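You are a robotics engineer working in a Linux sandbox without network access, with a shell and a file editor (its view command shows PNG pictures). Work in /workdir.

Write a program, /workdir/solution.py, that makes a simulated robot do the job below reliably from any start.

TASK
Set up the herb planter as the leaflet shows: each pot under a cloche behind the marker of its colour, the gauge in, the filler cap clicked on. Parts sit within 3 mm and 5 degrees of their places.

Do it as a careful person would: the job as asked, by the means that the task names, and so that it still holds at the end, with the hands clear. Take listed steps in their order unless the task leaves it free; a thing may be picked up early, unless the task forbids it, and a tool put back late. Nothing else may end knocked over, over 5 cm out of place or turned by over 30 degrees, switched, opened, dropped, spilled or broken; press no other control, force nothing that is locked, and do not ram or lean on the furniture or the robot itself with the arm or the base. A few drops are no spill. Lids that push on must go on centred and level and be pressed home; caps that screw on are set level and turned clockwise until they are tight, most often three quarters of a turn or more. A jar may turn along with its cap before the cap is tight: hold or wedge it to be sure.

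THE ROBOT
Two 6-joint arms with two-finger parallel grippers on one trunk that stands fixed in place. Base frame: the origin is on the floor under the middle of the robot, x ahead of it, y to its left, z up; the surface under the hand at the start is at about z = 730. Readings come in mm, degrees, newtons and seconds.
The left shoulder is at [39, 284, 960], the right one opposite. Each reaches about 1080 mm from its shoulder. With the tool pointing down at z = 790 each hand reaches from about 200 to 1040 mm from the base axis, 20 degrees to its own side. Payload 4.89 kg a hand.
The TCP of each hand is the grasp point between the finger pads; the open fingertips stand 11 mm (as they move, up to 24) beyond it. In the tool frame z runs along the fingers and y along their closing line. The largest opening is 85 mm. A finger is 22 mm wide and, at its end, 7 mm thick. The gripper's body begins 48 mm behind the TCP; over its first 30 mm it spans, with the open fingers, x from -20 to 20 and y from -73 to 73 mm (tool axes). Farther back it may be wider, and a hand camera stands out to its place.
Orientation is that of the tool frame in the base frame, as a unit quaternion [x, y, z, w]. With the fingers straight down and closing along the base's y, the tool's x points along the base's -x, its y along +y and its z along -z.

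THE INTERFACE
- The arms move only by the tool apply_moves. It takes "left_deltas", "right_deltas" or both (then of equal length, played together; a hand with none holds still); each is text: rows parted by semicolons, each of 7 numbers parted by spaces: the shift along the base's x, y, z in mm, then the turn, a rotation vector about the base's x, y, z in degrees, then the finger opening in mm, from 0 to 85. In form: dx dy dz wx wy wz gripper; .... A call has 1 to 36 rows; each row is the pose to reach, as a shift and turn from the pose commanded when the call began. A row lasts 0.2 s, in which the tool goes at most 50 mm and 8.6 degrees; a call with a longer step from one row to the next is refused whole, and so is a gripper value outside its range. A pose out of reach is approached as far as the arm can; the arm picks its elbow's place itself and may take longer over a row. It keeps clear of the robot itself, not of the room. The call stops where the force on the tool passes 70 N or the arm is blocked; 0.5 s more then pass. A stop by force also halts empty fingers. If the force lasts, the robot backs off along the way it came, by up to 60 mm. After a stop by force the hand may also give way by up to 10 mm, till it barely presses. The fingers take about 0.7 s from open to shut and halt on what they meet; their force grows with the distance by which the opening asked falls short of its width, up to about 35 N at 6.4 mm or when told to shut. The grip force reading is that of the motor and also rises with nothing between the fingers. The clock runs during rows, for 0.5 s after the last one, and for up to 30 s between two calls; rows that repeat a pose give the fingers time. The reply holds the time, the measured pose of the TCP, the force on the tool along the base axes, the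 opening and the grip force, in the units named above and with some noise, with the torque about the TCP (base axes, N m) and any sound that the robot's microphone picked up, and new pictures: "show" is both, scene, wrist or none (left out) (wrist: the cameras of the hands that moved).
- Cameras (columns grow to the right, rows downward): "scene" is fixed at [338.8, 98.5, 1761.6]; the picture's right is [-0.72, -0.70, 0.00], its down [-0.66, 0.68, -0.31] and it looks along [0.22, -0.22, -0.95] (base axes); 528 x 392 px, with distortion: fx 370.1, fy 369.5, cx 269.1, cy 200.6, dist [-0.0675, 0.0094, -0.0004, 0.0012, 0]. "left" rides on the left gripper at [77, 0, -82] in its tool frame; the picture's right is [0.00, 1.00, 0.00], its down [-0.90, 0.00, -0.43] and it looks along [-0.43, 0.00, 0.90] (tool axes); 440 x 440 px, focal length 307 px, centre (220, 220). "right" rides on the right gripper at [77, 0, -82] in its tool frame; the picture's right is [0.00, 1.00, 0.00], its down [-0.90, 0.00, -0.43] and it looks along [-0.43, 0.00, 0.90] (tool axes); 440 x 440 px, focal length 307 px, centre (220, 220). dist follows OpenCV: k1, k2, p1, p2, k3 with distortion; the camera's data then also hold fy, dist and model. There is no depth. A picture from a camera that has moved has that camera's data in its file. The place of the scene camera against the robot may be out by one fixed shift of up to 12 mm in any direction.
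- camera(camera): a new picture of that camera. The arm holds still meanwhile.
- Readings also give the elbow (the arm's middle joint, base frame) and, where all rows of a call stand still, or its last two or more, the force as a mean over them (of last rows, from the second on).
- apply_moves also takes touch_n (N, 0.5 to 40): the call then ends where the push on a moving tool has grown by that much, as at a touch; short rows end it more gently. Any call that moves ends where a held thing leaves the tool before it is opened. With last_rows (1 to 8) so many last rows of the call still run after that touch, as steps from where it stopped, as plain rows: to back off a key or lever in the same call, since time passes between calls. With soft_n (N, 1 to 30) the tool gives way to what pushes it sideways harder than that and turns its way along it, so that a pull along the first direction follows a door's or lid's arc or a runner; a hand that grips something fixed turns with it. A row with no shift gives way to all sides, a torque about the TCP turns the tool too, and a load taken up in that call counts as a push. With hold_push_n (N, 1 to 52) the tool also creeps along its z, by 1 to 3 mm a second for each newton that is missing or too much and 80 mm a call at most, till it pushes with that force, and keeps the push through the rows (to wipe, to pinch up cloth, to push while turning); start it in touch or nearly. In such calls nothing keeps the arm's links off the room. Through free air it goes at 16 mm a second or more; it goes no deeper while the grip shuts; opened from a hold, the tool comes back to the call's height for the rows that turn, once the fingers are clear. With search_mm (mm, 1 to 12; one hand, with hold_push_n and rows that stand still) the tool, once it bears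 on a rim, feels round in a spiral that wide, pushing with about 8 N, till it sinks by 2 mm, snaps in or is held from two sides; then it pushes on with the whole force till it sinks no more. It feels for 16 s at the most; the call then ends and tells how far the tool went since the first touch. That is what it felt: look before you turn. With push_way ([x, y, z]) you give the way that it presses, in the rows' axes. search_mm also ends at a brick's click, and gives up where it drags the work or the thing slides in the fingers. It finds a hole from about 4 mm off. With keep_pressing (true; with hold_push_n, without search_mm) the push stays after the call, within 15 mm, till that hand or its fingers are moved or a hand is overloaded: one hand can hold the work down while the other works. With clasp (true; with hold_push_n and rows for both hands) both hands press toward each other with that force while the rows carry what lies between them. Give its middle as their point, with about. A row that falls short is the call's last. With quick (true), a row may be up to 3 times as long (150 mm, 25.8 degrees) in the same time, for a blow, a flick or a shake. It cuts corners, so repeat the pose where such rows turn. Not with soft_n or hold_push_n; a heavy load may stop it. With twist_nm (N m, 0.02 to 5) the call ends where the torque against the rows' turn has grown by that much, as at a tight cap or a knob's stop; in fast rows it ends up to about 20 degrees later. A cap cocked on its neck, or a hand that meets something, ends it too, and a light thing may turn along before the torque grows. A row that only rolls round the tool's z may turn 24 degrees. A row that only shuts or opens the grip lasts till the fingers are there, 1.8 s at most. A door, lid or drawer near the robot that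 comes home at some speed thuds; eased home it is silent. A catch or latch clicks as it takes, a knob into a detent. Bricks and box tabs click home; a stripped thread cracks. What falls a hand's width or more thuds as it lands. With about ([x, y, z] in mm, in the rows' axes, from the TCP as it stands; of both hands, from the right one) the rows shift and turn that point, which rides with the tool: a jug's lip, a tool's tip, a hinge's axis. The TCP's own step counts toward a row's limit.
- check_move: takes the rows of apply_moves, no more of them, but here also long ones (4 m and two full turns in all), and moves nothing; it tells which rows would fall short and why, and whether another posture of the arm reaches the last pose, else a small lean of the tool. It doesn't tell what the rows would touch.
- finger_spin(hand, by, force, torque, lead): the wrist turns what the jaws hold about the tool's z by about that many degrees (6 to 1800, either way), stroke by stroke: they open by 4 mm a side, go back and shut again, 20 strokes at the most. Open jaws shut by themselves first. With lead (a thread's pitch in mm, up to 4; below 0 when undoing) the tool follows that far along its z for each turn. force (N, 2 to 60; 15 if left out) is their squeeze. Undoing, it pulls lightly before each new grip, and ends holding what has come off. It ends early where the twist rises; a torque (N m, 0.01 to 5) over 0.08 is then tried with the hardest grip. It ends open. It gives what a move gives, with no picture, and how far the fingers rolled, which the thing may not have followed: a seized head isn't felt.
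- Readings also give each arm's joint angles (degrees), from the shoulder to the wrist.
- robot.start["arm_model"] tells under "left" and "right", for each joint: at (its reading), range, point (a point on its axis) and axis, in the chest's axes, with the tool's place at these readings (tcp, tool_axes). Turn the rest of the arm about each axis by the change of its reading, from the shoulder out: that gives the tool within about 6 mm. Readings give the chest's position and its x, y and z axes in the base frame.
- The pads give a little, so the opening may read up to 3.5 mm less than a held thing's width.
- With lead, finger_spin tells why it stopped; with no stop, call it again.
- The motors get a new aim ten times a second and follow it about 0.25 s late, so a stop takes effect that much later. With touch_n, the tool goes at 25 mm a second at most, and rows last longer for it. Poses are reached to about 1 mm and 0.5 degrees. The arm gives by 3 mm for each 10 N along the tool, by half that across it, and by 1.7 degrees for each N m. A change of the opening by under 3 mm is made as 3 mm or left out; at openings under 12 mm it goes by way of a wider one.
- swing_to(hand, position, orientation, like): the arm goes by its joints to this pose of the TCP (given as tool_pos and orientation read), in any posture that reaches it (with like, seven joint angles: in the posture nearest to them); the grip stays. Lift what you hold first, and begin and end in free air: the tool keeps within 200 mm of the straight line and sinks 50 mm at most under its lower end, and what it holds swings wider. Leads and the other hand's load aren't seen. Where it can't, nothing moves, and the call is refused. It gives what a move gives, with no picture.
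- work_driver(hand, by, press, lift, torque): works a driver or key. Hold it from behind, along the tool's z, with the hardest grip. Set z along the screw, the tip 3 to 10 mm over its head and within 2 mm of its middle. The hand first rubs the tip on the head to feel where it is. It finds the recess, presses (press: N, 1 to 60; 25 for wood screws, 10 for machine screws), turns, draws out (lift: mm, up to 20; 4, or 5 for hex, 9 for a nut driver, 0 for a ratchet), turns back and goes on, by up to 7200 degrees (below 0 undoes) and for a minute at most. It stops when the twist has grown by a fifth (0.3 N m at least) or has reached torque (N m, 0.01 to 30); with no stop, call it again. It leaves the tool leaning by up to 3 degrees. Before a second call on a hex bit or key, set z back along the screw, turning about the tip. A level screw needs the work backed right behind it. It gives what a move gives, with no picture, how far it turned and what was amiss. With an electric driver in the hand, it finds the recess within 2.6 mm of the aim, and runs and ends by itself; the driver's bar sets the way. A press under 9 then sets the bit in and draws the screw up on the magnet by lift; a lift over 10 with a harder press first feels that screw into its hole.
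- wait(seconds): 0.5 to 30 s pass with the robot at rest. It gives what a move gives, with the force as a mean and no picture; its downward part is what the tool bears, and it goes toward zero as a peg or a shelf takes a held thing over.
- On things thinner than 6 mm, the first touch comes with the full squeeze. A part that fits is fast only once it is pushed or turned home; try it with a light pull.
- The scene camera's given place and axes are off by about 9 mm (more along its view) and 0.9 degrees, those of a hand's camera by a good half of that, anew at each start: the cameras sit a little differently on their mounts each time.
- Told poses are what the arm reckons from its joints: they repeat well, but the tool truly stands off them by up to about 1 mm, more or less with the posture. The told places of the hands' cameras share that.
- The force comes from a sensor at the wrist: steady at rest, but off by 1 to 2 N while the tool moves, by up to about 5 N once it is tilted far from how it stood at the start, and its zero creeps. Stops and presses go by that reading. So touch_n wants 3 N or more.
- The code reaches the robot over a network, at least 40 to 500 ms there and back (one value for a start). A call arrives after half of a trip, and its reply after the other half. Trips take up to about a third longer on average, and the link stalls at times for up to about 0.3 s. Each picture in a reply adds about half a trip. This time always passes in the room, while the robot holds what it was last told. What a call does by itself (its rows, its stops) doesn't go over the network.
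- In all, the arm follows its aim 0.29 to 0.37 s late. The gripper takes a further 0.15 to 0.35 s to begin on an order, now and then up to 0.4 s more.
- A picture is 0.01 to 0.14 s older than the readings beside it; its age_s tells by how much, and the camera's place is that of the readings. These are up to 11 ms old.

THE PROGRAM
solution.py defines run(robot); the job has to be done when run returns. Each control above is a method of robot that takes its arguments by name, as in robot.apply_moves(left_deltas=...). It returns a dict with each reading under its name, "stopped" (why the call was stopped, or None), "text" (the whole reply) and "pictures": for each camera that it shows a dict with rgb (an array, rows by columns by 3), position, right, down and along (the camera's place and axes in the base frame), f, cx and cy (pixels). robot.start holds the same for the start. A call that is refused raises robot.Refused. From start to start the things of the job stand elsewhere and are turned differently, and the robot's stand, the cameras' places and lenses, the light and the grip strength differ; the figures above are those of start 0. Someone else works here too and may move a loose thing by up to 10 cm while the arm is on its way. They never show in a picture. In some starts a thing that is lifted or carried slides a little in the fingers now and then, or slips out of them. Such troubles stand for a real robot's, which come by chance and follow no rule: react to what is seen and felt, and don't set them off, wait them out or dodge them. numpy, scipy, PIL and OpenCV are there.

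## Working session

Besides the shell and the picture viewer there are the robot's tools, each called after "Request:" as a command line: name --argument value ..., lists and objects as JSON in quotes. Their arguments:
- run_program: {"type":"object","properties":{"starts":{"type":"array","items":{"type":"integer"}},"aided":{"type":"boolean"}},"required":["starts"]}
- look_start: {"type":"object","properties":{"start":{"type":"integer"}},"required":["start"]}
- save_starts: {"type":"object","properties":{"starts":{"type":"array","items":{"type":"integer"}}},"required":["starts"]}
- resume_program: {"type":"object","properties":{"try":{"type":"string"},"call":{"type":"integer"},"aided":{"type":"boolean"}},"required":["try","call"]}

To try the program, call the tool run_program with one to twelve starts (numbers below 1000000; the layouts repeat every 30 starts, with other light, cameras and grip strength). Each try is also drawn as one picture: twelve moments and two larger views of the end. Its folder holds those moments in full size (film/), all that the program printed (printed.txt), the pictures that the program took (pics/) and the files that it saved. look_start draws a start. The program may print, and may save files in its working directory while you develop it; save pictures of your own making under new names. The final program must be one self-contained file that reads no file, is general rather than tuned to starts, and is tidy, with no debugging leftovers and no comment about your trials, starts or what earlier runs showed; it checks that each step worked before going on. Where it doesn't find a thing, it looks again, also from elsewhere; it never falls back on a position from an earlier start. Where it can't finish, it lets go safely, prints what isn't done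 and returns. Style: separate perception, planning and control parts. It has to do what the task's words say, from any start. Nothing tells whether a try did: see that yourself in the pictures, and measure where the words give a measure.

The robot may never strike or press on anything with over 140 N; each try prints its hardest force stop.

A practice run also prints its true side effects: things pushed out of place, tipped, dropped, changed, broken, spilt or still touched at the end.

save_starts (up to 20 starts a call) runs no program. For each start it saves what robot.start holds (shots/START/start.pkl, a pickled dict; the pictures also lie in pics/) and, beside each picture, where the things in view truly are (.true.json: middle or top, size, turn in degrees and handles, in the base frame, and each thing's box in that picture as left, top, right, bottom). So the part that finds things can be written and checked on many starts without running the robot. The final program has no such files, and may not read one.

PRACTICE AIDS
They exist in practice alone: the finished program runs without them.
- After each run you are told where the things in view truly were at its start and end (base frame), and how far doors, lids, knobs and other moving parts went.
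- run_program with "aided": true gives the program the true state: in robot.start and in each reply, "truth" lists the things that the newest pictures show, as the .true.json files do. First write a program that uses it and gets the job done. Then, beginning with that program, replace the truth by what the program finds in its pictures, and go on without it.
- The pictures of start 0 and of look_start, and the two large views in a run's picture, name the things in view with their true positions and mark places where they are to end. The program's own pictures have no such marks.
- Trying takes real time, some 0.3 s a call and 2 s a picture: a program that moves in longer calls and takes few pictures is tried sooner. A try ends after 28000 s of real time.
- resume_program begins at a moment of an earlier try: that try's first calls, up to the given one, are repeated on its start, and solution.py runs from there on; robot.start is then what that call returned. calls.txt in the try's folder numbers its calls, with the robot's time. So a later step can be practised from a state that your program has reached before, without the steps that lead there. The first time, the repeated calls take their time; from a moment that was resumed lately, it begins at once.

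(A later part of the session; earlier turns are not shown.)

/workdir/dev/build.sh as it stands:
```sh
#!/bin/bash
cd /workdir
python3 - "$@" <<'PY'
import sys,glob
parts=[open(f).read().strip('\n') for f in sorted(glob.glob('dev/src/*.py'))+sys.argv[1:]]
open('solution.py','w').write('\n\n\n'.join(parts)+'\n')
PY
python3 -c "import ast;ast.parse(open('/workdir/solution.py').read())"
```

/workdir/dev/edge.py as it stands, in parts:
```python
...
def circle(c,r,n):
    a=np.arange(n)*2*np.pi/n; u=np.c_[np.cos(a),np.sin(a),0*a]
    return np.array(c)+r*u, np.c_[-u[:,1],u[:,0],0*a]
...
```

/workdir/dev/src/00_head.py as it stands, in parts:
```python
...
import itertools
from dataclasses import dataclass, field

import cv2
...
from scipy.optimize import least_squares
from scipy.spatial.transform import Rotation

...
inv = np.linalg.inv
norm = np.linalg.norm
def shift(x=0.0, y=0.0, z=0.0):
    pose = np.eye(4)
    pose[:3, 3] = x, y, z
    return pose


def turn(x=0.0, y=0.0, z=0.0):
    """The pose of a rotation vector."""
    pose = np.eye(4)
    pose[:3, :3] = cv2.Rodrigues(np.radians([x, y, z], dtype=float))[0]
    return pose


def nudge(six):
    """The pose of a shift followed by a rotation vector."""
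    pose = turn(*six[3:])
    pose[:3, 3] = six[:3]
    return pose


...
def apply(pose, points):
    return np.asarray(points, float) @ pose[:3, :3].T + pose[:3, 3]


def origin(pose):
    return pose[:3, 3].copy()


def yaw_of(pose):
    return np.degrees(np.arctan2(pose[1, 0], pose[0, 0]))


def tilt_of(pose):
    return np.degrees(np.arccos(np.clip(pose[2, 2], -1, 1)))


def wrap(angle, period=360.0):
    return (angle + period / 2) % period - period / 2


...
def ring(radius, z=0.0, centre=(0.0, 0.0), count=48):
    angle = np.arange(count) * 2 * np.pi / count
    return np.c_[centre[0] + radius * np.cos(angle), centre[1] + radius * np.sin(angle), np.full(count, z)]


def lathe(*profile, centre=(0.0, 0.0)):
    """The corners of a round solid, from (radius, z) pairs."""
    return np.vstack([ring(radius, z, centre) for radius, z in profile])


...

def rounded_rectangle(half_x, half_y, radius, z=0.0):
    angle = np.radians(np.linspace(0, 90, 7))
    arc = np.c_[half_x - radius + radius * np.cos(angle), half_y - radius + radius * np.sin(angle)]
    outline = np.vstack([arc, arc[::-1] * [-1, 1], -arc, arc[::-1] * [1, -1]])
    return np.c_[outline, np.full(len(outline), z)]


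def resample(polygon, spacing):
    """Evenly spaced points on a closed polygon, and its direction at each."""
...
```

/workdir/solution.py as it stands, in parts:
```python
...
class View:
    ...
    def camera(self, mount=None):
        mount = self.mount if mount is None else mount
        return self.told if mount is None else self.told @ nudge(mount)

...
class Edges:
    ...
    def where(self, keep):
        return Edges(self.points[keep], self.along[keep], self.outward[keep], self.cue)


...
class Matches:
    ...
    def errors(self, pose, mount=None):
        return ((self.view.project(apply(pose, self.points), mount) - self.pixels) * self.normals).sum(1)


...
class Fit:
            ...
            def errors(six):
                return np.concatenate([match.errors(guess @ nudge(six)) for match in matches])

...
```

View /tmp/a.png

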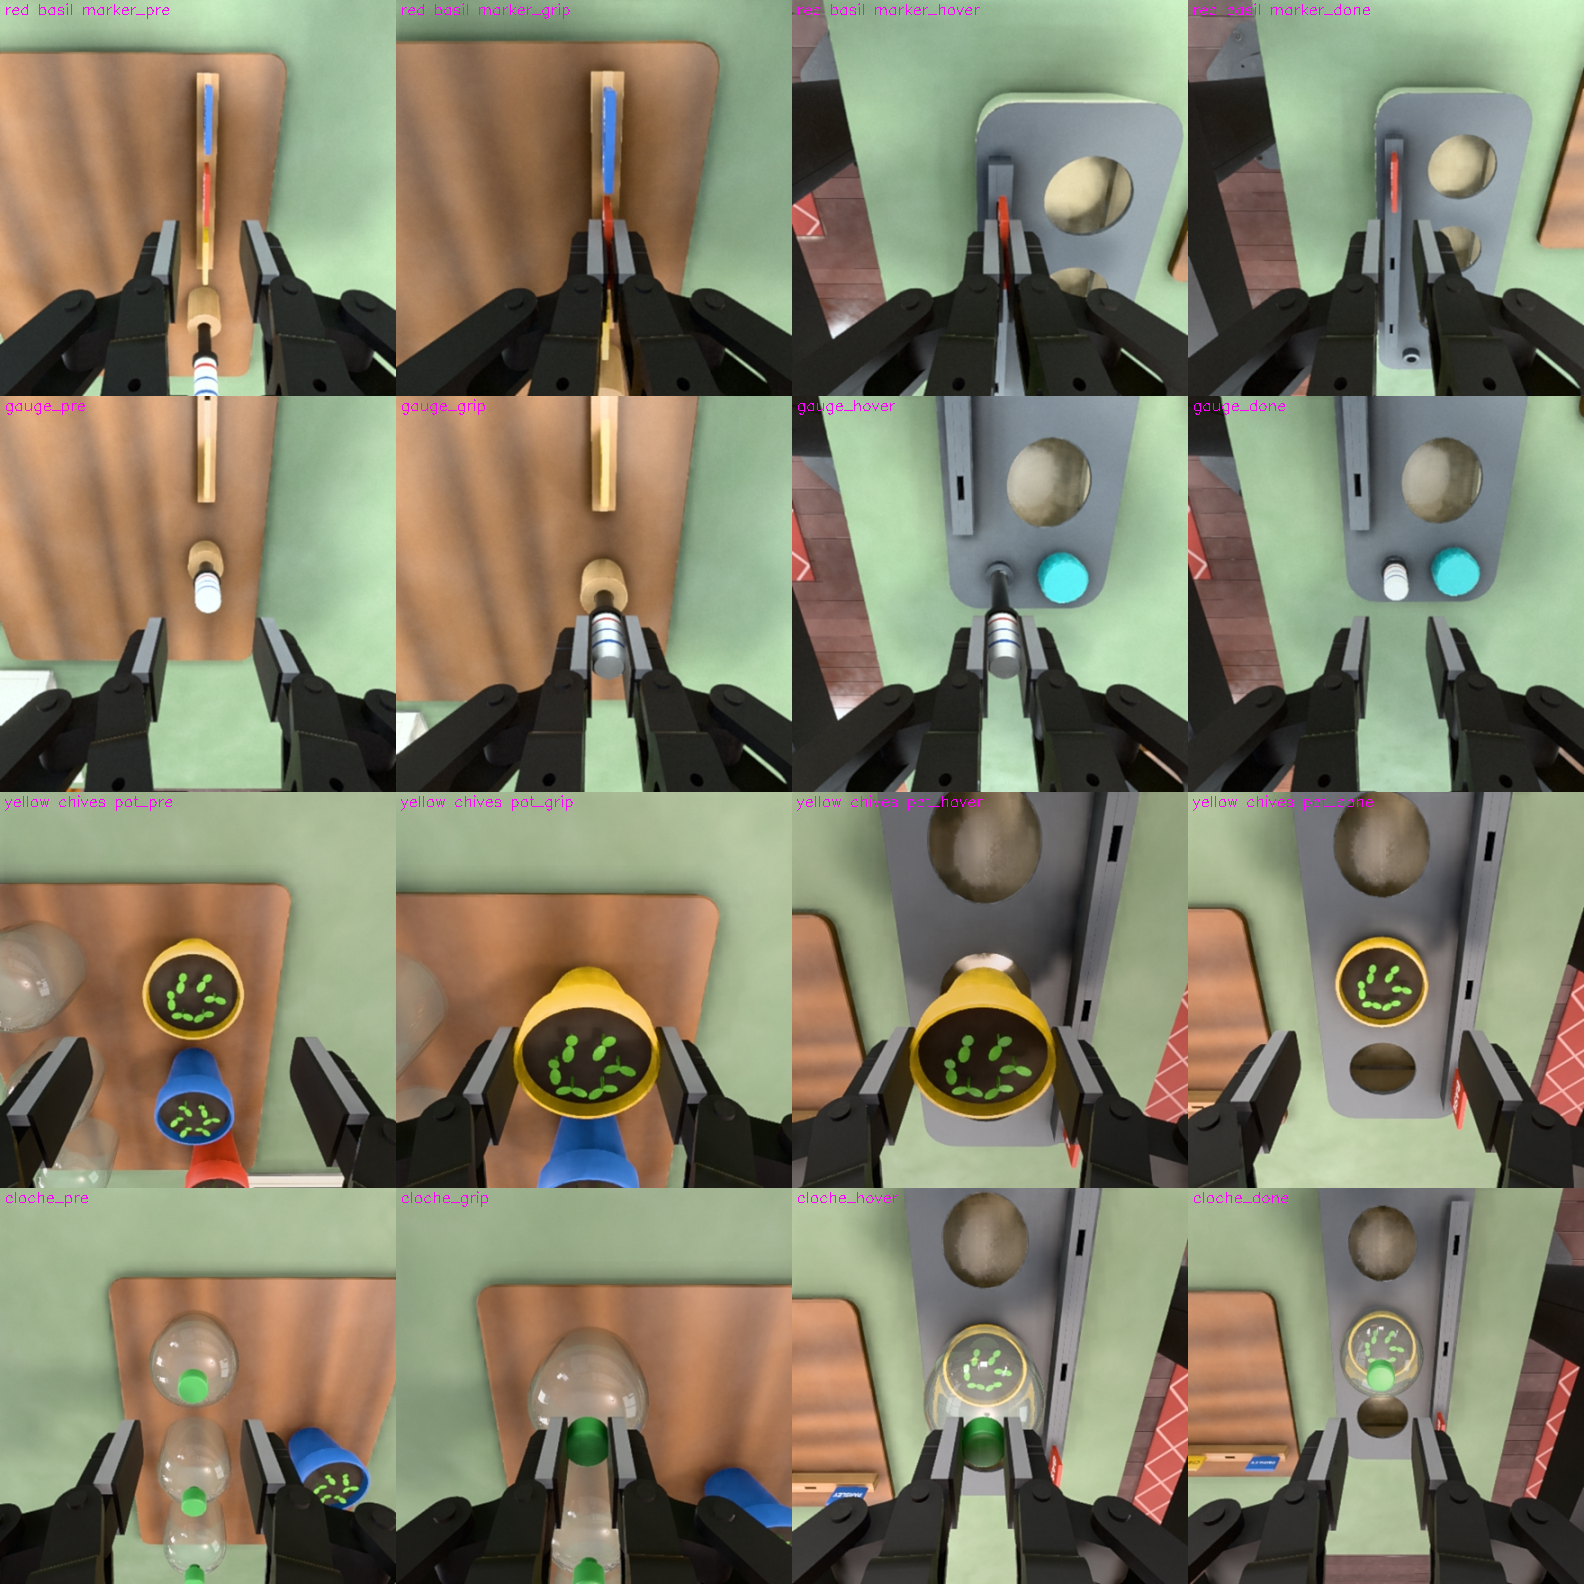

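```bash
cd /workdir; cp -r dev/src dev/src_v0; python3 - <<'E'
s=open('dev/src/00_head.py').read()
s=s.replace("from dataclasses import dataclass, field\n","from dataclasses import dataclass\n")
s=s.replace("from scipy.spatial.transform import Rotation","from scipy.spatial import ConvexHull\nfrom scipy.spatial.transform import Rotation")
a=s.index("def lathe(");b=s.index("def rounded_rectangle")
s=s[:a]+'''def rectangle(x, y, z=0.0):
    """A level rectangle, from its two ranges."""
    return np.array([(x[0], y[0], z), (x[1], y[0], z), (x[1], y[1], z), (x[0], y[1], z)], float)


'''+s[b:]
s+='''

class Solid:
    """The convex solid that some level outlines span."""

    def __init__(self, *outlines):
        self.corners = np.vstack(outlines)
        self.faces = np.unique(ConvexHull(self.corners).equations.round(3), axis=0)

    def hides(self, eye, points, margin):
        """Which points lie behind the solid, or within `margin` of being so."""
        rate = (points - eye) @ self.faces[:, :3].T
        crossing = (margin - self.faces[:, 3] - self.faces[:, :3] @ eye) / np.where(rate == 0, 1e-9, rate)
        enter = np.where(rate < 0, crossing, 0.0).max(1)
        leave = np.where(rate >= 0, crossing, 1.0).min(1)
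        return enter < np.minimum(leave, 1.0)


def lathe(*profile, centre=(0.0, 0.0)):
    """A round solid, from pairs of radius and height."""
    return Solid(*(ring(radius, z, centre) for radius, z in profile))


def box(x, y, z):
    return Solid(rectangle(x, y, z[0]), rectangle(x, y, z[1]))
'''
open('dev/src/00_head.py','w').write(s)
E
cat > dev/src/10_model.py <<'E'
# =============================================================================
# The kit and the hand, by their dimensions
# =============================================================================

TABLE_Z = 730.0
BOARD_Z = TABLE_Z + 10.0
HERB_COLOURS = ("red", "yellow", "blue")

# A part's frame lies in the middle of its foot. The deck's lies in the middle
# of its top face, with the filler neck toward +x and the rail toward -y.
HALF_LENGTH, HALF_WIDTH, CORNER = 145.0, 55.0, 22.0
TROUGH_HEIGHT, TROUGH_WALL = 58.0, 6.0
DECK_PLATE, DECK_LIP = 4.0, 7.0
HOLE_X, HOLE_Y, HOLE_RADIUS = (-92.0, -16.0, 60.0), 10.0, 25.5
NECK, NECK_TOP = (117.0, 22.0), 12.0
SOCKET, SOCKET_TOP = (117.0, -20.0), 8.0
RAIL_X, RAIL_Y, RAIL_TOP = (-118.0, 86.0), -42.0, 16.0


def planter_outline(z):
    return rounded_rectangle(HALF_LENGTH, HALF_WIDTH, CORNER, z)


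def rail_outline(z):
    return rectangle(RAIL_X, (RAIL_Y - 6.0, RAIL_Y + 6.0), z)


@dataclass(eq=False)
class Kind:
    """A sort of part: how it looks, what room it takes and how it is handled."""
    pieces: list        # solids in the part's own colour; the first still shows when the part is in
    section: list       # outlines of the level cut by which it is sought from above
    bulk: list          # level outlines that a hand has to keep clear of
    symmetry: float     # the turn after which it looks the same; 0 for a round part
    grip: tuple         # where the fingertips go; they close along y
    width: float        # what then lies between them
    entry: float        # its height over its seat when it starts to go in
    rest: float = 0.0   # its frame's height over the board or table on which it stands
    large: bool = False

    @property
    def top(self):
        return max(outline[0, 2] for outline in self.bulk)


TROUGH = Kind(pieces=[Solid(planter_outline(0), planter_outline(TROUGH_HEIGHT))],
              section=[planter_outline(TROUGH_HEIGHT)],
              bulk=[planter_outline(TROUGH_HEIGHT), planter_outline(TROUGH_HEIGHT / 2)],
              symmetry=180, grip=(0, TROUGH_WALL / 2 - HALF_WIDTH, 36), width=TROUGH_WALL, entry=0, large=True)
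DECK = Kind(pieces=[Solid(planter_outline(-DECK_PLATE), planter_outline(0))],
            section=[planter_outline(0)] + [ring(HOLE_RADIUS, 0, (x, HOLE_Y)) for x in HOLE_X],
            bulk=[planter_outline(0), rail_outline(RAIL_TOP), ring(11.2, NECK_TOP, NECK), ring(9.5, SOCKET_TOP, SOCKET)],
            symmetry=360, grip=(0, RAIL_Y, 3), width=12, entry=DECK_LIP, rest=DECK_PLATE + DECK_LIP, large=True)
CAP = Kind(pieces=[lathe((14.8, 0), (14.8, 15.7), (14.0, 16.6))],
           section=[ring(14, 14)], bulk=[ring(15, 16.6), ring(15, 6)],
           symmetry=0, grip=(0, 0, 4), width=30, entry=NECK_TOP)
POT = Kind(pieces=[lathe((28, 42), (28, 53.4), (27.4, 54)), lathe((19, 0), (24.5, 42))],
           section=[ring(28.5, 51), ring(24, 51)], bulk=[ring(12, 56), ring(28, 54), ring(28, 42), ring(22, 20)],
           symmetry=0, grip=(0, 0, 45), width=56, entry=42)
MARKER = Kind(pieces=[box((-17, 17), (-1.5, 1.5), (15, 37))],
              section=[rectangle((-16, 16), (-2.5, 2.5), 27)],
              bulk=[rectangle((-17, 17), (-1.5, 1.5), 37), rectangle((-26, 26), (-6, 6), 15)],
              symmetry=180, grip=(0, 0, 20), width=3, entry=15, rest=1)
GAUGE = Kind(pieces=[lathe((7.5, 59), (7.5, 84), (6.5, 86), (4.5, 87))],
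             section=[ring(7.5, 80)], bulk=[ring(7.5, 87), ring(9, 59), ring(13, 30), ring(13, 10)],
             symmetry=0, grip=(0, 0, 64), width=14.5, entry=55.5)
CLOCHE = Kind(pieces=[lathe((9, 66), (9, 75), (8.2, 76))],
              section=[ring(8.5, 73)],
              bulk=[ring(9, 76), ring(14, 64), ring(24, 56), ring(32.5, 42), ring(32.5, 20), ring(32.5, 5)],
              symmetry=0, grip=(0, 0, 66), width=18, entry=13)


@dataclass(eq=False)
class Thing:
    name: str
    kind: Kind
    colour: str
    place: np.ndarray = None    # its seat, in the frame of the part that takes it
    pose: np.ndarray = None     # where it was last seen; None while it is lost or in a hand
    done: bool = False

    def bulk(self):
        return apply(self.pose, np.vstack([resample(outline, 4.0)[0] for outline in self.kind.bulk]))


DOWN = np.diag([-1.0, 1.0, -1.0, 1.0])
MOUNT = shift(77.0, 0.0, -81.6) @ turn(y=-25.48) @ turn(z=90.0)
FULL_OPENING, PAD_HALF = 85.0, 11.0


def tip_reach(gap):
    """How far the fingertips stand beyond the TCP at this opening."""
    link = 57.15
    return -32.9 + link * np.sqrt(1 - ((gap / 2 - 5.5) / link) ** 2)


def finger_boxes(gap):
    """Boxes in the tool frame that hold the fingers, each as its lowest and highest corner."""
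    tip, half = tip_reach(gap), gap / 2
    one_side = [((-11, half, tip - 8), (11, half + 7, tip)),
                ((-11, half, tip - 38), (11, half + 13, tip - 8)),
                ((-19.5, half + 1, tip - 56), (19.5, half + 34, tip - 35)),
                ((-19.5, min(half, 6), -95), (19.5, min(half + 46, 73), tip - 56))]
    mirrored = [((low[0], -high[1], low[2]), (high[0], -low[1], high[2])) for low, high in one_side]
    return np.array(one_side + mirrored, float)


BODY_BOXES = np.array([((-20, -42, -80), (20, 42, -48)), ((-38, -38, -200), (38, 38, -72)),
                       ((-58, -22, -115), (-35, 22, -72)), ((68, -17, -112), (106, 17, -73))], float)
E
cat > dev/src/20_view.py <<'E'
# =============================================================================
# Perception: pictures
# =============================================================================

TABLE_RGB = np.array([130.0, 158.0, 122.0])

# Ranges of hue, saturation and brightness in a picture that is balanced on the table's green.
COLOUR_RANGES = {"red": [((-15, 19), (0.48, 1), (0.2, 9))],
                 "yellow": [((38, 66), (0.5, 1), (0.35, 9))],
                 "blue": [((198, 240), (0.42, 1), (0.2, 9))],
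                 "teal": [((160, 194), (0.33, 1), (0.3, 9))],
                 "green": [((113, 148), (0.33, 1), (0.15, 9))],
                 "white": [((-60, 300), (0, 0.18), (0.66, 9))],
                 "beige": [((30, 80), (0, 0.36), (0.5, 9)), ((-60, 300), (0, 0.08), (0.7, 9))],
                 "grey": [((140, 260), (0, 0.28), (0.15, 0.7)), ((-60, 300), (0, 0.07), (0.15, 0.62))],
                 "table": [((85, 135), (0.13, 0.36), (0.25, 9))]}

# Weights of red, green and blue under which a thing of this colour is brighter than its background.
COLOUR_CUES = {"red": (1.0, -2.0, 0.6), "yellow": (-0.4, 1.5, -1.3), "blue": (-1.0, 0.0, 1.0),
               "teal": (-1.0, 0.0, 1.0), "green": (-0.7, 1.0, -0.6), "white": (0.5, 0.0, 0.5),
               "dark": (-0.33, -0.33, -0.33)}


class Camera:
    """What is known of a hand camera's errors. Its views share it, so they gain from a better calibration."""

    def __init__(self):
        self.offset = np.zeros(6)
        self.gain = np.ones(3)
        self.calibrated = False

    def balance(self, views):
        """Takes out the camera's colour cast, so that the table gets its usual green."""
        pixels = np.vstack([view.raw[::3, ::3].reshape(-1, 3) for view in views]).astype(float)
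        green = pixels[(pixels[:, 1] > 1.04 * pixels[:, [0, 2]].max(1)) & (pixels[:, 1] > 60)]
        if len(green) > 0.05 * len(pixels):
            self.gain = TABLE_RGB / np.median(green, axis=0)


class View:
    """A picture of a hand camera, with its geometry."""

    def __init__(self, picture, camera, gap):
        self.raw = np.asarray(picture["rgb"])[..., :3]
        self.camera, self.gap = camera, gap
        axes = np.array([picture["right"], picture["down"], picture["along"]], float).T
        self.told = shift(*picture["position"])
        self.told[:3, :3] = Rotation.from_matrix(axes).as_matrix()
        self.tool = self.told @ inv(MOUNT)
        self.lens = np.array([[picture["f"], 0, picture["cx"] - 0.5], [0, picture["f"], picture["cy"] - 0.5], [0, 0, 1]])

    @property
    def eye(self):
        return apply(self.told, self.camera.offset[:3])

    def projection(self, offset=None):
        return self.lens @ inv(self.told @ nudge(self.camera.offset if offset is None else offset))[:3]

    def project(self, points, offset=None):
        projection = self.projection(offset)
        scaled = points @ projection[:, :3].T + projection[:, 3]
        return scaled[..., :2] / np.maximum(scaled[..., 2:], 1.0)

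    def inside(self, pixels, margin=3.0):
        size = np.array(self.raw.shape[1::-1])
        return ((pixels > margin) & (pixels < size - 1 - margin)).all(-1)

    def behind_fingers(self, points, margin=0.6):
        to_tool = inv(self.tool)
        eye = apply(to_tool, self.eye)
        rays = apply(to_tool, points) - eye
        rays = np.where(abs(rays) < 1e-9, 1e-9, rays)[:, None]
        boxes = finger_boxes(self.gap)
        low, high = (boxes[:, 0] - margin - eye) / rays, (boxes[:, 1] + margin - eye) / rays
        enter, leave = np.minimum(low, high).max(2), np.maximum(low, high).min(2)
        return ((enter < leave) & (enter < 1) & (leave > 0)).any(1)

    def shows(self, points):
        return self.inside(self.project(points)) & ~self.behind_fingers(points)

    def silhouette(self, solids, margin):
        """The pixels that convex solids cover, each given by its corners in the base frame."""
        mask = np.zeros(self.raw.shape[:2], np.uint8)
        for corners in solids:
            pixels = np.clip(self.project(corners), -5000, 5000).round().astype(np.int32)
            cv2.fillConvexPoly(mask, cv2.convexHull(pixels), 1)
        return cv2.dilate(mask, np.ones((2 * margin + 1,) * 2, np.uint8)) > 0

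    @cached_property
    def unhidden(self):
        boxes = [np.array(list(itertools.product(*corners.T))) for corners in finger_boxes(self.gap)]
        return ~self.silhouette([apply(self.tool, corners) for corners in boxes], 3)

    @property
    def rgb(self):
        gain = self.camera.gain
        return np.minimum(self.raw * gain, 255 * gain.min()).astype(np.float32)

    @property
    def hsv(self):
        """Hue (-60 to 300), saturation and brightness, as three images."""
        hue, saturation, brightness = cv2.split(cv2.cvtColor(self.rgb / 255, cv2.COLOR_RGB2HSV))
        return np.where(hue > 300, hue - 360, hue), saturation, brightness

    def mask(self, colour):
        """The pixels of this colour."""
        hsv = self.hsv
        return self.unhidden & np.any(
            [np.all([(low <= image) & (image <= high) for image, (low, high) in zip(hsv, ranges)], axis=0)
             for ranges in COLOUR_RANGES[colour]], axis=0)

    def cue(self, name):
        """An image in which things of this colour are bright; "rgb" is the picture itself."""
        picture = self.raw.astype(np.float32)
        return picture if name == "rgb" else picture @ (self.camera.gain * COLOUR_CUES[name]).astype(np.float32)


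class Chart:
    """A square grid on a level plane, onto which pictures are mapped as if seen from straight above."""

    def __init__(self, centre, reach, cell):
        self.cell = cell
        self.corner = np.array(centre[:2], float) - reach
        self.size = 2 * int(reach / cell) + 1

    def cells(self, points):
        return (points[..., :2] - self.corner) / self.cell

    def point(self, column, row):
        return self.corner + self.cell * np.array([column, row], float)

    def chart(self, view, image, z):
        plane = np.array([[self.cell, 0, self.corner[0]], [0, self.cell, self.corner[1]], [0, 0, z], [0, 0, 1]])
        return cv2.warpPerspective(image.astype(np.float32), view.projection() @ plane, (self.size, self.size),
                                   flags=cv2.INTER_LINEAR | cv2.WARP_INVERSE_MAP)


def section_kernel(kind, yaw, cell):
    """A filter that gives 1 where a part's section is filled and its surroundings are empty."""
    fine = 4
    half = int((abs(kind.section[0][:, :2]).max() * 1.1 + 16) / cell)
    side = (2 * half + 1) * fine
    core = np.zeros((side, side), np.uint8)
    outlines = [apply(turn(z=yaw), outline)[:, :2] * fine / cell + (side - 1) / 2 for outline in kind.section]
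    cv2.fillPoly(core, [outline.round().astype(np.int32) for outline in outlines], 1)
    distance = cv2.distanceTransform(1 - core, cv2.DIST_L2, 3) * cell / fine
    halo = (distance > 4) & (distance < 14)
    kernel = core / core.sum() - halo / halo.sum()
    return kernel.reshape(2 * half + 1, fine, 2 * half + 1, fine).sum((1, 3)).astype(np.float32)


def seek(thing, views, centre, reach, ground):
    """Likely poses of a thing that stands on the ground within reach of the centre, the likeliest first."""
    kind = thing.kind
    chart = Chart(centre, reach + 160 * kind.large, 4.0 if kind.large else 2.0)
    z = ground + kind.rest + kind.section[0][0, 2]
    filled = sum(chart.chart(view, view.mask(thing.colour), z) for view in views)
    seen = sum(chart.chart(view, view.unhidden, z) for view in views)
    filled /= np.maximum(seen, 0.5)
    score, yaws = np.zeros_like(filled), np.zeros_like(filled)
    for yaw in np.arange(0, kind.symmetry or 1, 4.0 if kind.large else 10.0) - kind.symmetry / 2:
        response = cv2.filter2D(filled, -1, section_kernel(kind, yaw, chart.cell), borderType=cv2.BORDER_CONSTANT)
        yaws[response > score] = yaw
        score = np.maximum(score, response)
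    found = []
    while len(found) < 8 and score.max() > 0.2:
        row, column = np.unravel_index(score.argmax(), score.shape)
        found.append((shift(*chart.point(column, row), ground + kind.rest) @ turn(z=yaws[row, column]), score.max()))
        cv2.circle(score, (int(column), int(row)), int(30 / chart.cell), 0, -1)
    return found


def leaflet_panel(view):
    """The pixels of the leaflet's view from above: a dark panel on white paper that holds the teal cap."""
    _, saturation, brightness = view.hsv
    paper = (brightness > 0.62) & (saturation < 0.25)
    ink = cv2.morphologyEx((~paper).astype(np.uint8), cv2.MORPH_OPEN, np.ones((7, 7), np.uint8))
    ink &= view.unhidden
    teal = view.mask("teal")
    for contour in sorted(cv2.findContours(ink, cv2.RETR_LIST, cv2.CHAIN_APPROX_NONE)[0], key=cv2.contourArea)[::-1]:
        panel = cv2.fillConvexPoly(np.zeros_like(ink), cv2.convexHull(contour), 1)
        border = cv2.dilate(panel, np.ones((7, 7), np.uint8)) > cv2.dilate(panel, np.ones((3, 3), np.uint8))
        if (panel.sum() > 600 and view.inside(contour[:, 0]).all() and (teal & (panel > 0)).sum() > 5
                and (paper & view.unhidden)[border].mean() > 0.75 and np.median(brightness[panel > 0]) < 0.45):
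            return panel > 0
    return None


def read_leaflet(view):
    """The colours of the herbs from the deck's far end to its filler end, if the view shows them."""
    panel = leaflet_panel(view)
    if panel is None:
        return None
    pixels = np.argwhere(panel)
    length = np.linalg.svd(pixels - pixels.mean(0), full_matrices=False)[2][0]
    along = (pixels @ length - (pixels @ length).min()) / np.ptp(pixels @ length)
    if np.median(along[view.mask("teal")[panel]]) < 0.5:
        along = 1 - along
    deck_x = (2 * along - 1) * HALF_LENGTH
    hue, saturation, brightness = (image[panel] for image in view.hsv)
    chroma = np.maximum(saturation * brightness - 0.08, 0)
    amounts = {}
    for colour in HERB_COLOURS:
        low, high = COLOUR_RANGES[colour][0][0]
        weight = chroma * ((low - 5 < hue) & (hue < high - 5))
        amounts[colour] = np.array([weight[abs(deck_x - x) < 30].sum() for x in HOLE_X])
    if any(amount.max() < max(0.3, 0.65 * amount.sum()) for amount in amounts.values()):
        return None
    order = sorted(HERB_COLOURS, key=lambda colour: amounts[colour].argmax())
    return order if [amounts[colour].argmax() for colour in order] == [0, 1, 2] else None
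E
sed -i 's/^from dataclasses import dataclass$/from dataclasses import dataclass\nfrom functools import cached_property/' dev/src/00_head.py
mkdir -p dev/hold; mv dev/src/60_arm.py dev/hold/; dev/build.sh
cat > dev/data.py <<'E'
import pickle,glob,json,sys,numpy as np,cv2
sys.path.insert(0,'/workdir')
from solution import *
def truth_pose(t):
    n=t['name']; T=shift(t['centre'][0],t['centre'][1],t['foot_top_z'][0])@turn(z=t['yaw'])
    if n=='planter deck': T=T@shift(z=11)
    return T
def load(f,cam=None):
    d=pickle.load(open(f,'rb'))
    if cam is None: cam=Camera()
    cam.offset=d['mount'].copy(); cam.gain=d.get('gain',cam.gain)
    v=View(d['pic'],cam,d['gap']); v.truth=d['truth']; v.file=f; v.side=d['side']; v.d=d; return v
def P(T): return '(%.2f %.2f %.2f yaw %.2f tilt %.2f)'%(*T[:3,3],yaw_of(T),tilt_of(T))
E
cat > /tmp/t.py <<'E'
sys_path=__import__('sys').path.insert(0,'/workdir/dev')
from data import *
import time
things=[(Thing('trough',TROUGH,'beige'),'trough'),(Thing('deck',DECK,'grey'),'planter deck'),(Thing('cap',CAP,'teal'),'cap'),(Thing('gauge',GAUGE,'white'),'gauge'),(Thing('cloche',CLOCHE,'green'),'cloche')]
for c,h in zip(HERB_COLOURS,('basil','chives','parsley')): things+=[(Thing(c[0]+'pot',POT,c),h+' pot'),(Thing(c[0]+'mk',MARKER,c),h+' marker')]
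for r in sorted(glob.glob('/workdir/runs/012*')):
    vs=[]
    for ks in (range(4),range(4,8)):
        cam=Camera(); g=[load(r+'/s%d.pkl'%k,cam) for k in ks]; cam.balance(g); vs+=g
    tr={(t['name'],tuple(t['centre'])):t for v in vs for t in v.truth}
    out=[]; t0=time.time()
    for th,n in things:
        T=[truth_pose(t) for t in tr.values() if t['name'].endswith(n)]
        f=seek(th,vs,(650,-170),760,TABLE_Z if th.kind is TROUGH else BOARD_Z)
        o=[]
        for p,s in f[:len(T)+1]:
            t=min(T,key=lambda t:norm(origin(t)-origin(p))); d=norm((origin(t)-origin(p))[:2])
            o.append('%.2f:%s'%(s,'%d'%d+('/%d'%wrap(yaw_of(p)-yaw_of(t),th.kind.symmetry) if th.kind.symmetry else '') if d<25 else 'X'))
        out.append(th.name+' '+' '.join(o))
    print(r[-3:],' | '.join(out),'%.1fs'%(time.time()-t0))
    print('   ',[(leaflet_panel(v) is not None, ''.join(c[0] for c in read_leaflet(v) or '-')) for v in vs])
E
python3 /tmp/t.py
```

```text
101 trough 0.68:7/0 0.54:X | deck 0.91:3/0 0.58:X | cap 0.88:5 0.29:X | gauge 0.82:2 0.78:X | cloche 0.95:4 0.90:3 0.90:4 | rpot 0.77:2 0.33:X | rmk 0.77:X 0.75:X | ypot 0.64:2 | ymk 0.92:2/0 0.52:X | bpot 0.71:3 | bmk 0.78:2/0 0.53:X 5.1s
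    [(False, '-'), (False, '-'), (False, '-'), (False, '-'), (False, '-'), (False, '-'), (True, '-'), (False, '-')]
103 trough 0.69:3/1 0.56:X | deck 0.89:4/-1 0.57:X | cap 0.87:7 0.31:X | gauge 0.90:X 0.83:2 | cloche 0.95:2 0.90:2 0.89:2 | rpot 0.67:6 0.26:X | rmk 0.76:X 0.72:1/-1 | ypot 0.50:4 | ymk 0.78:4/-1 0.49:X | bpot 0.67:4 | bmk 0.74:2/-1 0.48:X 4.5s
    [(False, '-'), (False, '-'), (False, '-'), (False, '-'), (False, '-'), (False, '-'), (True, '-'), (False, '-')]
109 trough 0.60:2/0 0.57:X | deck 0.91:1/0 0.57:X | cap 0.71:2 0.28:X | gauge 0.93:X 0.84:5 | cloche 0.96:3 0.94:2 0.91:0 | rpot 0.81:1 0.35:X | rmk 0.80:X 0.77:X | ypot 0.60:2 0.20:X | ymk 0.85:2/0 0.58:X | bpot 0.67:2 | bmk 0.78:2/0 0.52:X 4.7s
    [(False, '-'), (False, '-'), (False, '-'), (False, '-'), (False, '-'), (False, '-'), (True, 'ryb'), (False, '-')]
111 trough 0.79:3/-1 0.65:X | deck 0.92:3/0 0.58:X | cap 0.55:3 0.33:X | gauge 0.77:2 0.67:X | cloche 0.89:2 0.88:2 0.88:3 | rpot 0.71:1 0.43:X | rmk 0.81:X 0.76:X | ypot 0.59:2 | ymk 0.77:1/-1 0.49:X | bpot 0.74:1 | bmk 0.57:X 0.42:1/-1 4.3s
    [(False, '-'), (True, 'ryb'), (False, '-'), (False, '-'), (False, '-'), (False, '-'), (True, '-'), (False, '-')]
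116 trough 0.83:0/-2 0.65:X | deck 0.91:3/-1 0.57:X | cap 0.85:1 0.32:X | gauge 0.83:5 0.80:X | cloche 0.97:3 0.93:1 0.87:2 | rpot 0.78:2 0.43:X | rmk 0.80:X 0.77:X | ypot 0.74:2 | ymk 0.87:6/1 0.51:X | bpot 0.65:3 | bmk 0.63:2/1 0.55:X 4.8s
    [(False, '-'), (False, '-'), (False, '-'), (False, '-'), (False, '-'), (False, '-'), (True, 'ryb'), (False, '-')]
119 trough 0.64:7/0 0.51:X | deck 0.91:2/0 0.57:X | cap 0.82:3 0.77:X | gauge 0.88:X 0.83:2 | cloche 0.90:2 0.90:2 0.87:1 | rpot 0.74:1 0.42:X | rmk 0.80:X 0.77:2/0 | ypot 0.76:1 | ymk 0.90:2/0 0.44:X | bpot 0.73:1 | bmk 0.77:0/0 0.54:X 4.6s
    [(False, '-'), (True, '-'), (False, '-'), (False, '-'), (False, '-'), (False, '-'), (True, '-'), (False, '-')]
122 trough 0.78:4/1 0.67:X | deck 0.90:2/2 0.57:X | cap 0.88:3 0.63:X | gauge 0.89:2 0.80:X | cloche 0.74:6 0.70:5 0.51:6 | rpot 0.63:4 0.36:X | rmk 0.83:X 0.76:X | ypot 0.46:3 | ymk 0.68:4/2 0.45:X | bpot 0.53:4 | bmk 0.76:X 0.69:X 4.5s
    [(False, '-'), (False, '-'), (False, '-'), (False, '-'), (False, '-'), (False, '-'), (True, '-'), (False, '-')]
125 trough 0.69:7/1 0.62:21/1 | deck 0.90:1/0 0.57:X | cap 0.74:3 0.60:X | gauge 0.85:1 0.66:X | cloche 0.94:5 0.93:4 0.87:4 | rpot 0.58:6 0.36:X | rmk 0.88:X 0.83:X | ypot 0.68:6 | ymk 0.78:X 0.72:3/0 | bpot 0.63:5 | bmk 0.62:X 0.48:2/0 4.7s
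    [(False, '-'), (False, '-'), (False, '-'), (False, '-'), (False, '-'), (False, '-'), (True, 'ryb'), (False, '-')]
```

```bash
cd /workdir; cat > /tmp/t2.py <<'E'
sys_path=__import__('sys').path.insert(0,'/workdir/dev')
from data import *
import solution
solution.COLOUR_RANGES['wood']=[((19,40),(0.3,0.75),(0.2,0.85))]
ims=[]
for r in ('012_start119','012_start122'):
    r='/workdir/runs/'+r; vs=[]
    for ks in (range(4),range(4,8)):
        cam=Camera(); g=[load(r+'/s%d.pkl'%k,cam) for k in ks]; cam.balance(g); vs+=g
    ch=Chart((650,-170),760,2.0)
    seen=np.maximum(sum(ch.chart(v,v.unhidden,735) for v in vs),.5)
    m=lambda c,z:sum(ch.chart(v,v.mask(c),z) for v in vs)/seen
    im=np.dstack([m('white',735),m('table',730),m('wood',740)]).clip(0,1)*255; im=im.astype(np.uint8).copy()
    for th,col in ((Thing('gauge',GAUGE,'white'),(255,255,255)),(Thing('m',MARKER,'red'),(255,0,255)),(Thing('m',MARKER,'blue'),(255,255,0)),(Thing('c',CAP,'teal'),(0,255,255))):
        for p,s in seek(th,vs,(650,-170),760,BOARD_Z):
            if s>.4: cv2.circle(im,tuple(ch.cells(origin(p)).astype(int).tolist()),int(s*14),col,1)
    ims.append(np.ascontiguousarray(im.transpose(1,0,2)[::-1,::-1][80:650]))
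cv2.imwrite('/tmp/a.png',np.hstack(ims))
E
python3 /tmp/t2.py
```

```text
(no output)
```

View /tmp/a.png

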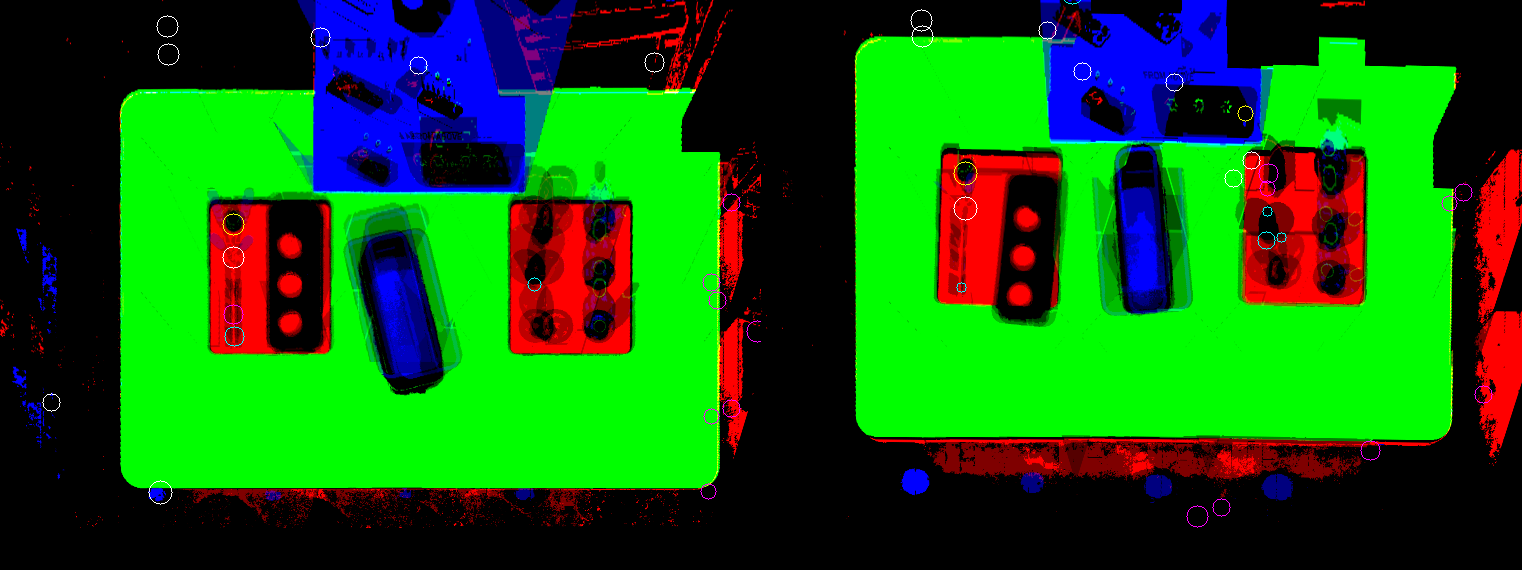

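```bash
cd /workdir; grep -h -i -o "stop[^]]*" runs/00[2-7]*/printed.txt | cut -c1-200 | sort | uniq -c | sort -rn | head; grep -h -i "touch" runs/00[2-7]*/printed.txt | cut -c1-300 | head -5; cat dev/exp1.py | head -50; python3 - <<'E'
import pickle
st=pickle.load(open('shots/0/start.pkl','rb')); print(st['arm_model']['left'])
E
```

```text
      2 stopped in row 6 (right hand): the force on the tool changed by as much as was asked; the commanded pose now lies on the row's line, as far along as the tool got
      1 stopped in row 6 (right hand): the force on the tool changed by as much as was asked; the commanded pose now lies on the row's line, as far along as the tool got [30.2, 23.9, 0.0, 119.6, 143.2, 89.8, 
      1 stopped in row 6 (right hand): the force on the tool changed by as much as was asked; the commanded pose now lies on the row's line, as far along as the tool got [27.6, 27.4, 0.0, 113.3, 140.2, 89.8, 
      1 stopped in row 4 (right hand): the held thing left the tool; the commanded pose is now the measured one [2.5, 28.4, 0.0, 107.5, 136.0, 89.4, -11.8
      1 stopped in row 3 (right hand): the force on the tool changed by as much as was asked; the commanded pose now lies on the row's line, as far along as the tool got [27.4, 25.6, 0.0, 113.7, 139.4, 90.0, 
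      1 stopped in row 3 (right hand): the force on the tool changed by as much as was asked; the commanded pose now lies on the row's line, as far along as the tool got
      1 stopped = self.send(rows + rows[-1:
def tr(a,name):
    return [(t['centre'],t['yaw'],t['tilt'],t['foot_top_z']) for t in (a.truth or []) if name in t['name']]
def run(robot):
    L,R=Arm(robot,'left'),Arm(robot,'right')
    T={}
    for t in robot.start['truth']: T.setdefault(t['name'],[]).append(t)
    for a in (L,R): seek_fingers([View(robot.start['pictures'][a.side],a.mount,a.gap)])
    park={L:shift(450,550,1000)@DOWN,R:shift(450,-550,1000)@DOWN}
    L.move(park[L])
    t=T['planter trough'][0]; tp=shift(*t['centre'][:2],730)@turn(z=wrap(t['yaw'],180))
    R.move(tp@shift(20,0,190)@DOWN)
    f=fit_shape(trough_edges,[R.look('trough0')],tp,(10,10,1,.3,.3,5)); print('trough',P(f.pose),f.share,f.count); tp=f.pose
    G=shift(0,-52,58-22+24)@DOWN
    R.opening=30; R.move(tp@shift(z=50)@G); R.move(tp@G,15); R.grip(0); S(R,'trough grip')
    d=T['planter deck'][0]; dx=d['centre'][0]
    R.slide((0,0,15),5); R.move(shift(dx-270,tp[1,3],745)@turn(z=yaw_of(tp))@G,25)
    R.move(shift(dx-270,tp[1,3],745)@turn(z=90)@G,25)
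    site=shift(dx-270,-50,730)@turn(z=90)
    R.move(shift(z=15)@site@G,25); R.slide((0,0,-16),4); S(R,'down'); R.grip(30); R.slide((0,0,120),30); R.opening=85; R.move(park[R])
    dp=shift(*d['centre'][:2],751)@turn(z=d['yaw'])
    vs=[]
    for y in (90,0,-90):
        L.move(dp@shift(0,0,115)@turn(z=y)@DOWN); vs.append(L.look())
    dp=fit_shape(deck_edges,vs[1:2],dp,(10,10,1,.3,.3,5)).pose
    dp=calibrate(vs,vs,dp); print('deck',P(dp),L.mount.round(2))
    site=site@turn(z=180)
    L.move(site@shift(30,0,200)@DOWN)
    f=fit_shape(trough_edges,[L.look('trough1')],site,(10,10,1,.3,.3,5)); print('trough',P(f.pose),f.share,f.count,tr(L,'trough')); site=f.pose
    G=shift(0,RAIL_Y,3+24)@DOWN
    L.opening=35; L.move(shift(z=130)@dp@G); L.move(shift(z=40)@dp@G); L.look('deck_pre'); L.move(dp@G,15); L.settle(dp@G); S(L,'at rail'); L.grip(0); S(L,'rail grip')
    v=L.look('deck_grip'); f=fit_shape(deck_edges,[v],dp,(3,3,3,3,3,3)); print('in hand',P(inv(v.tool@DOWN)@f.pose),f.share,f.count)
    L.slide((0,0,90),15); S(L,'lifted')
    v=L.look('deck_up'); f=fit_shape(deck_edges,[v],L.pose@inv(G),(3,3,3,3,3,3)); print('in hand',P(inv(v.tool@DOWN)@f.pose),f.share,f.count)
    goal=site@shift(z=62)
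    L.move(shift(z=40)@goal@G,30)
    v=L.look('deck_over'); f=fit_shape(deck_edges,[v],L.pose@inv(G),(3,3,3,3,3,3)); print('in hand',P(inv(v.tool@DOWN)@f.pose),f.share,f.count)
    H=inv(f.pose)@v.tool
    f=fit_shape(trough_edges,[v],site,(3,3,1,.3,.3,2)); print('trough',P(f.pose),f.share,f.count)
    L.move(shift(z=14)@goal@H,15); L.settle(shift(z=14)@goal@H); S(L,'hover'); L.look('deck_hover')
    for k in range(9):
        L.slide((0,0,-2)); S(L,'  deck z %.1f'%(L.pose@inv(H))[2,3])
        if L.force[2]>6: break
    L.look('deck_down'); L.grip(35); S(L); L.slide((0,0,80),20); L.opening=85
    L.move(goal@shift(0,0,115)@DOWN); v=L.look('deck_on'); f=fit_shape(deck_edges,[v],goal,(5,5,5,3,3,3)); print('deck on',P(f.pose),f.share,f.count,tr(L,'deck'),tr(L,'trough'))
    L.move(goal@shift(0,0,115)@turn(z=90)@DOWN); L.look('deck_on2')
    L.move(goal@shift(0,-100,40)@turn(z=90)@turn(y=-40)@DOWN); L.look('deck_side')
    L.move(goal@shift(0,0,115)@DOWN)
{'at': [8.58, 11.24, 0.0, 100.85, 112.16, 89.94, 8.55], 'range': [[-170.0, 170.0], [-95.0, 112.0], [0.0, 0.0], [2.0, 164.0], [-66.0, 273.0], [-170.0, 170.0], [-175.0, 175.0]], 'point': [[60.0, 420.0, 0.0], [39.4, 283.5, 0.0], [39.4, 283.5, 0.0], [140.9, 400.7, 416.9], [500.0, 346.6, 269.5], [481.1, 221.0, 269.5], [580.1, 206.0, 169.6]], 'axis': [[0.0, 0.0, -1.0], [0.1491, 0.9888, 0.0], [0.0, 0.0, 0.0], [0.1491, 0.9888, 0.0], [-0.1491, -0.9888, 0.0], [0.9888, -0.1491, 0.0012], [-0.0011, 0.0012, 1.0]], 'slides': [False, False, False, False, False, False, False], 'tcp': [580.2, 205.8, 27.5], 'tool_axes': [[-1.0, 0.0005, -0.0011], [0.0005, 1.0, -0.0012], [0.0011, -0.0012, -1.0]]}
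```

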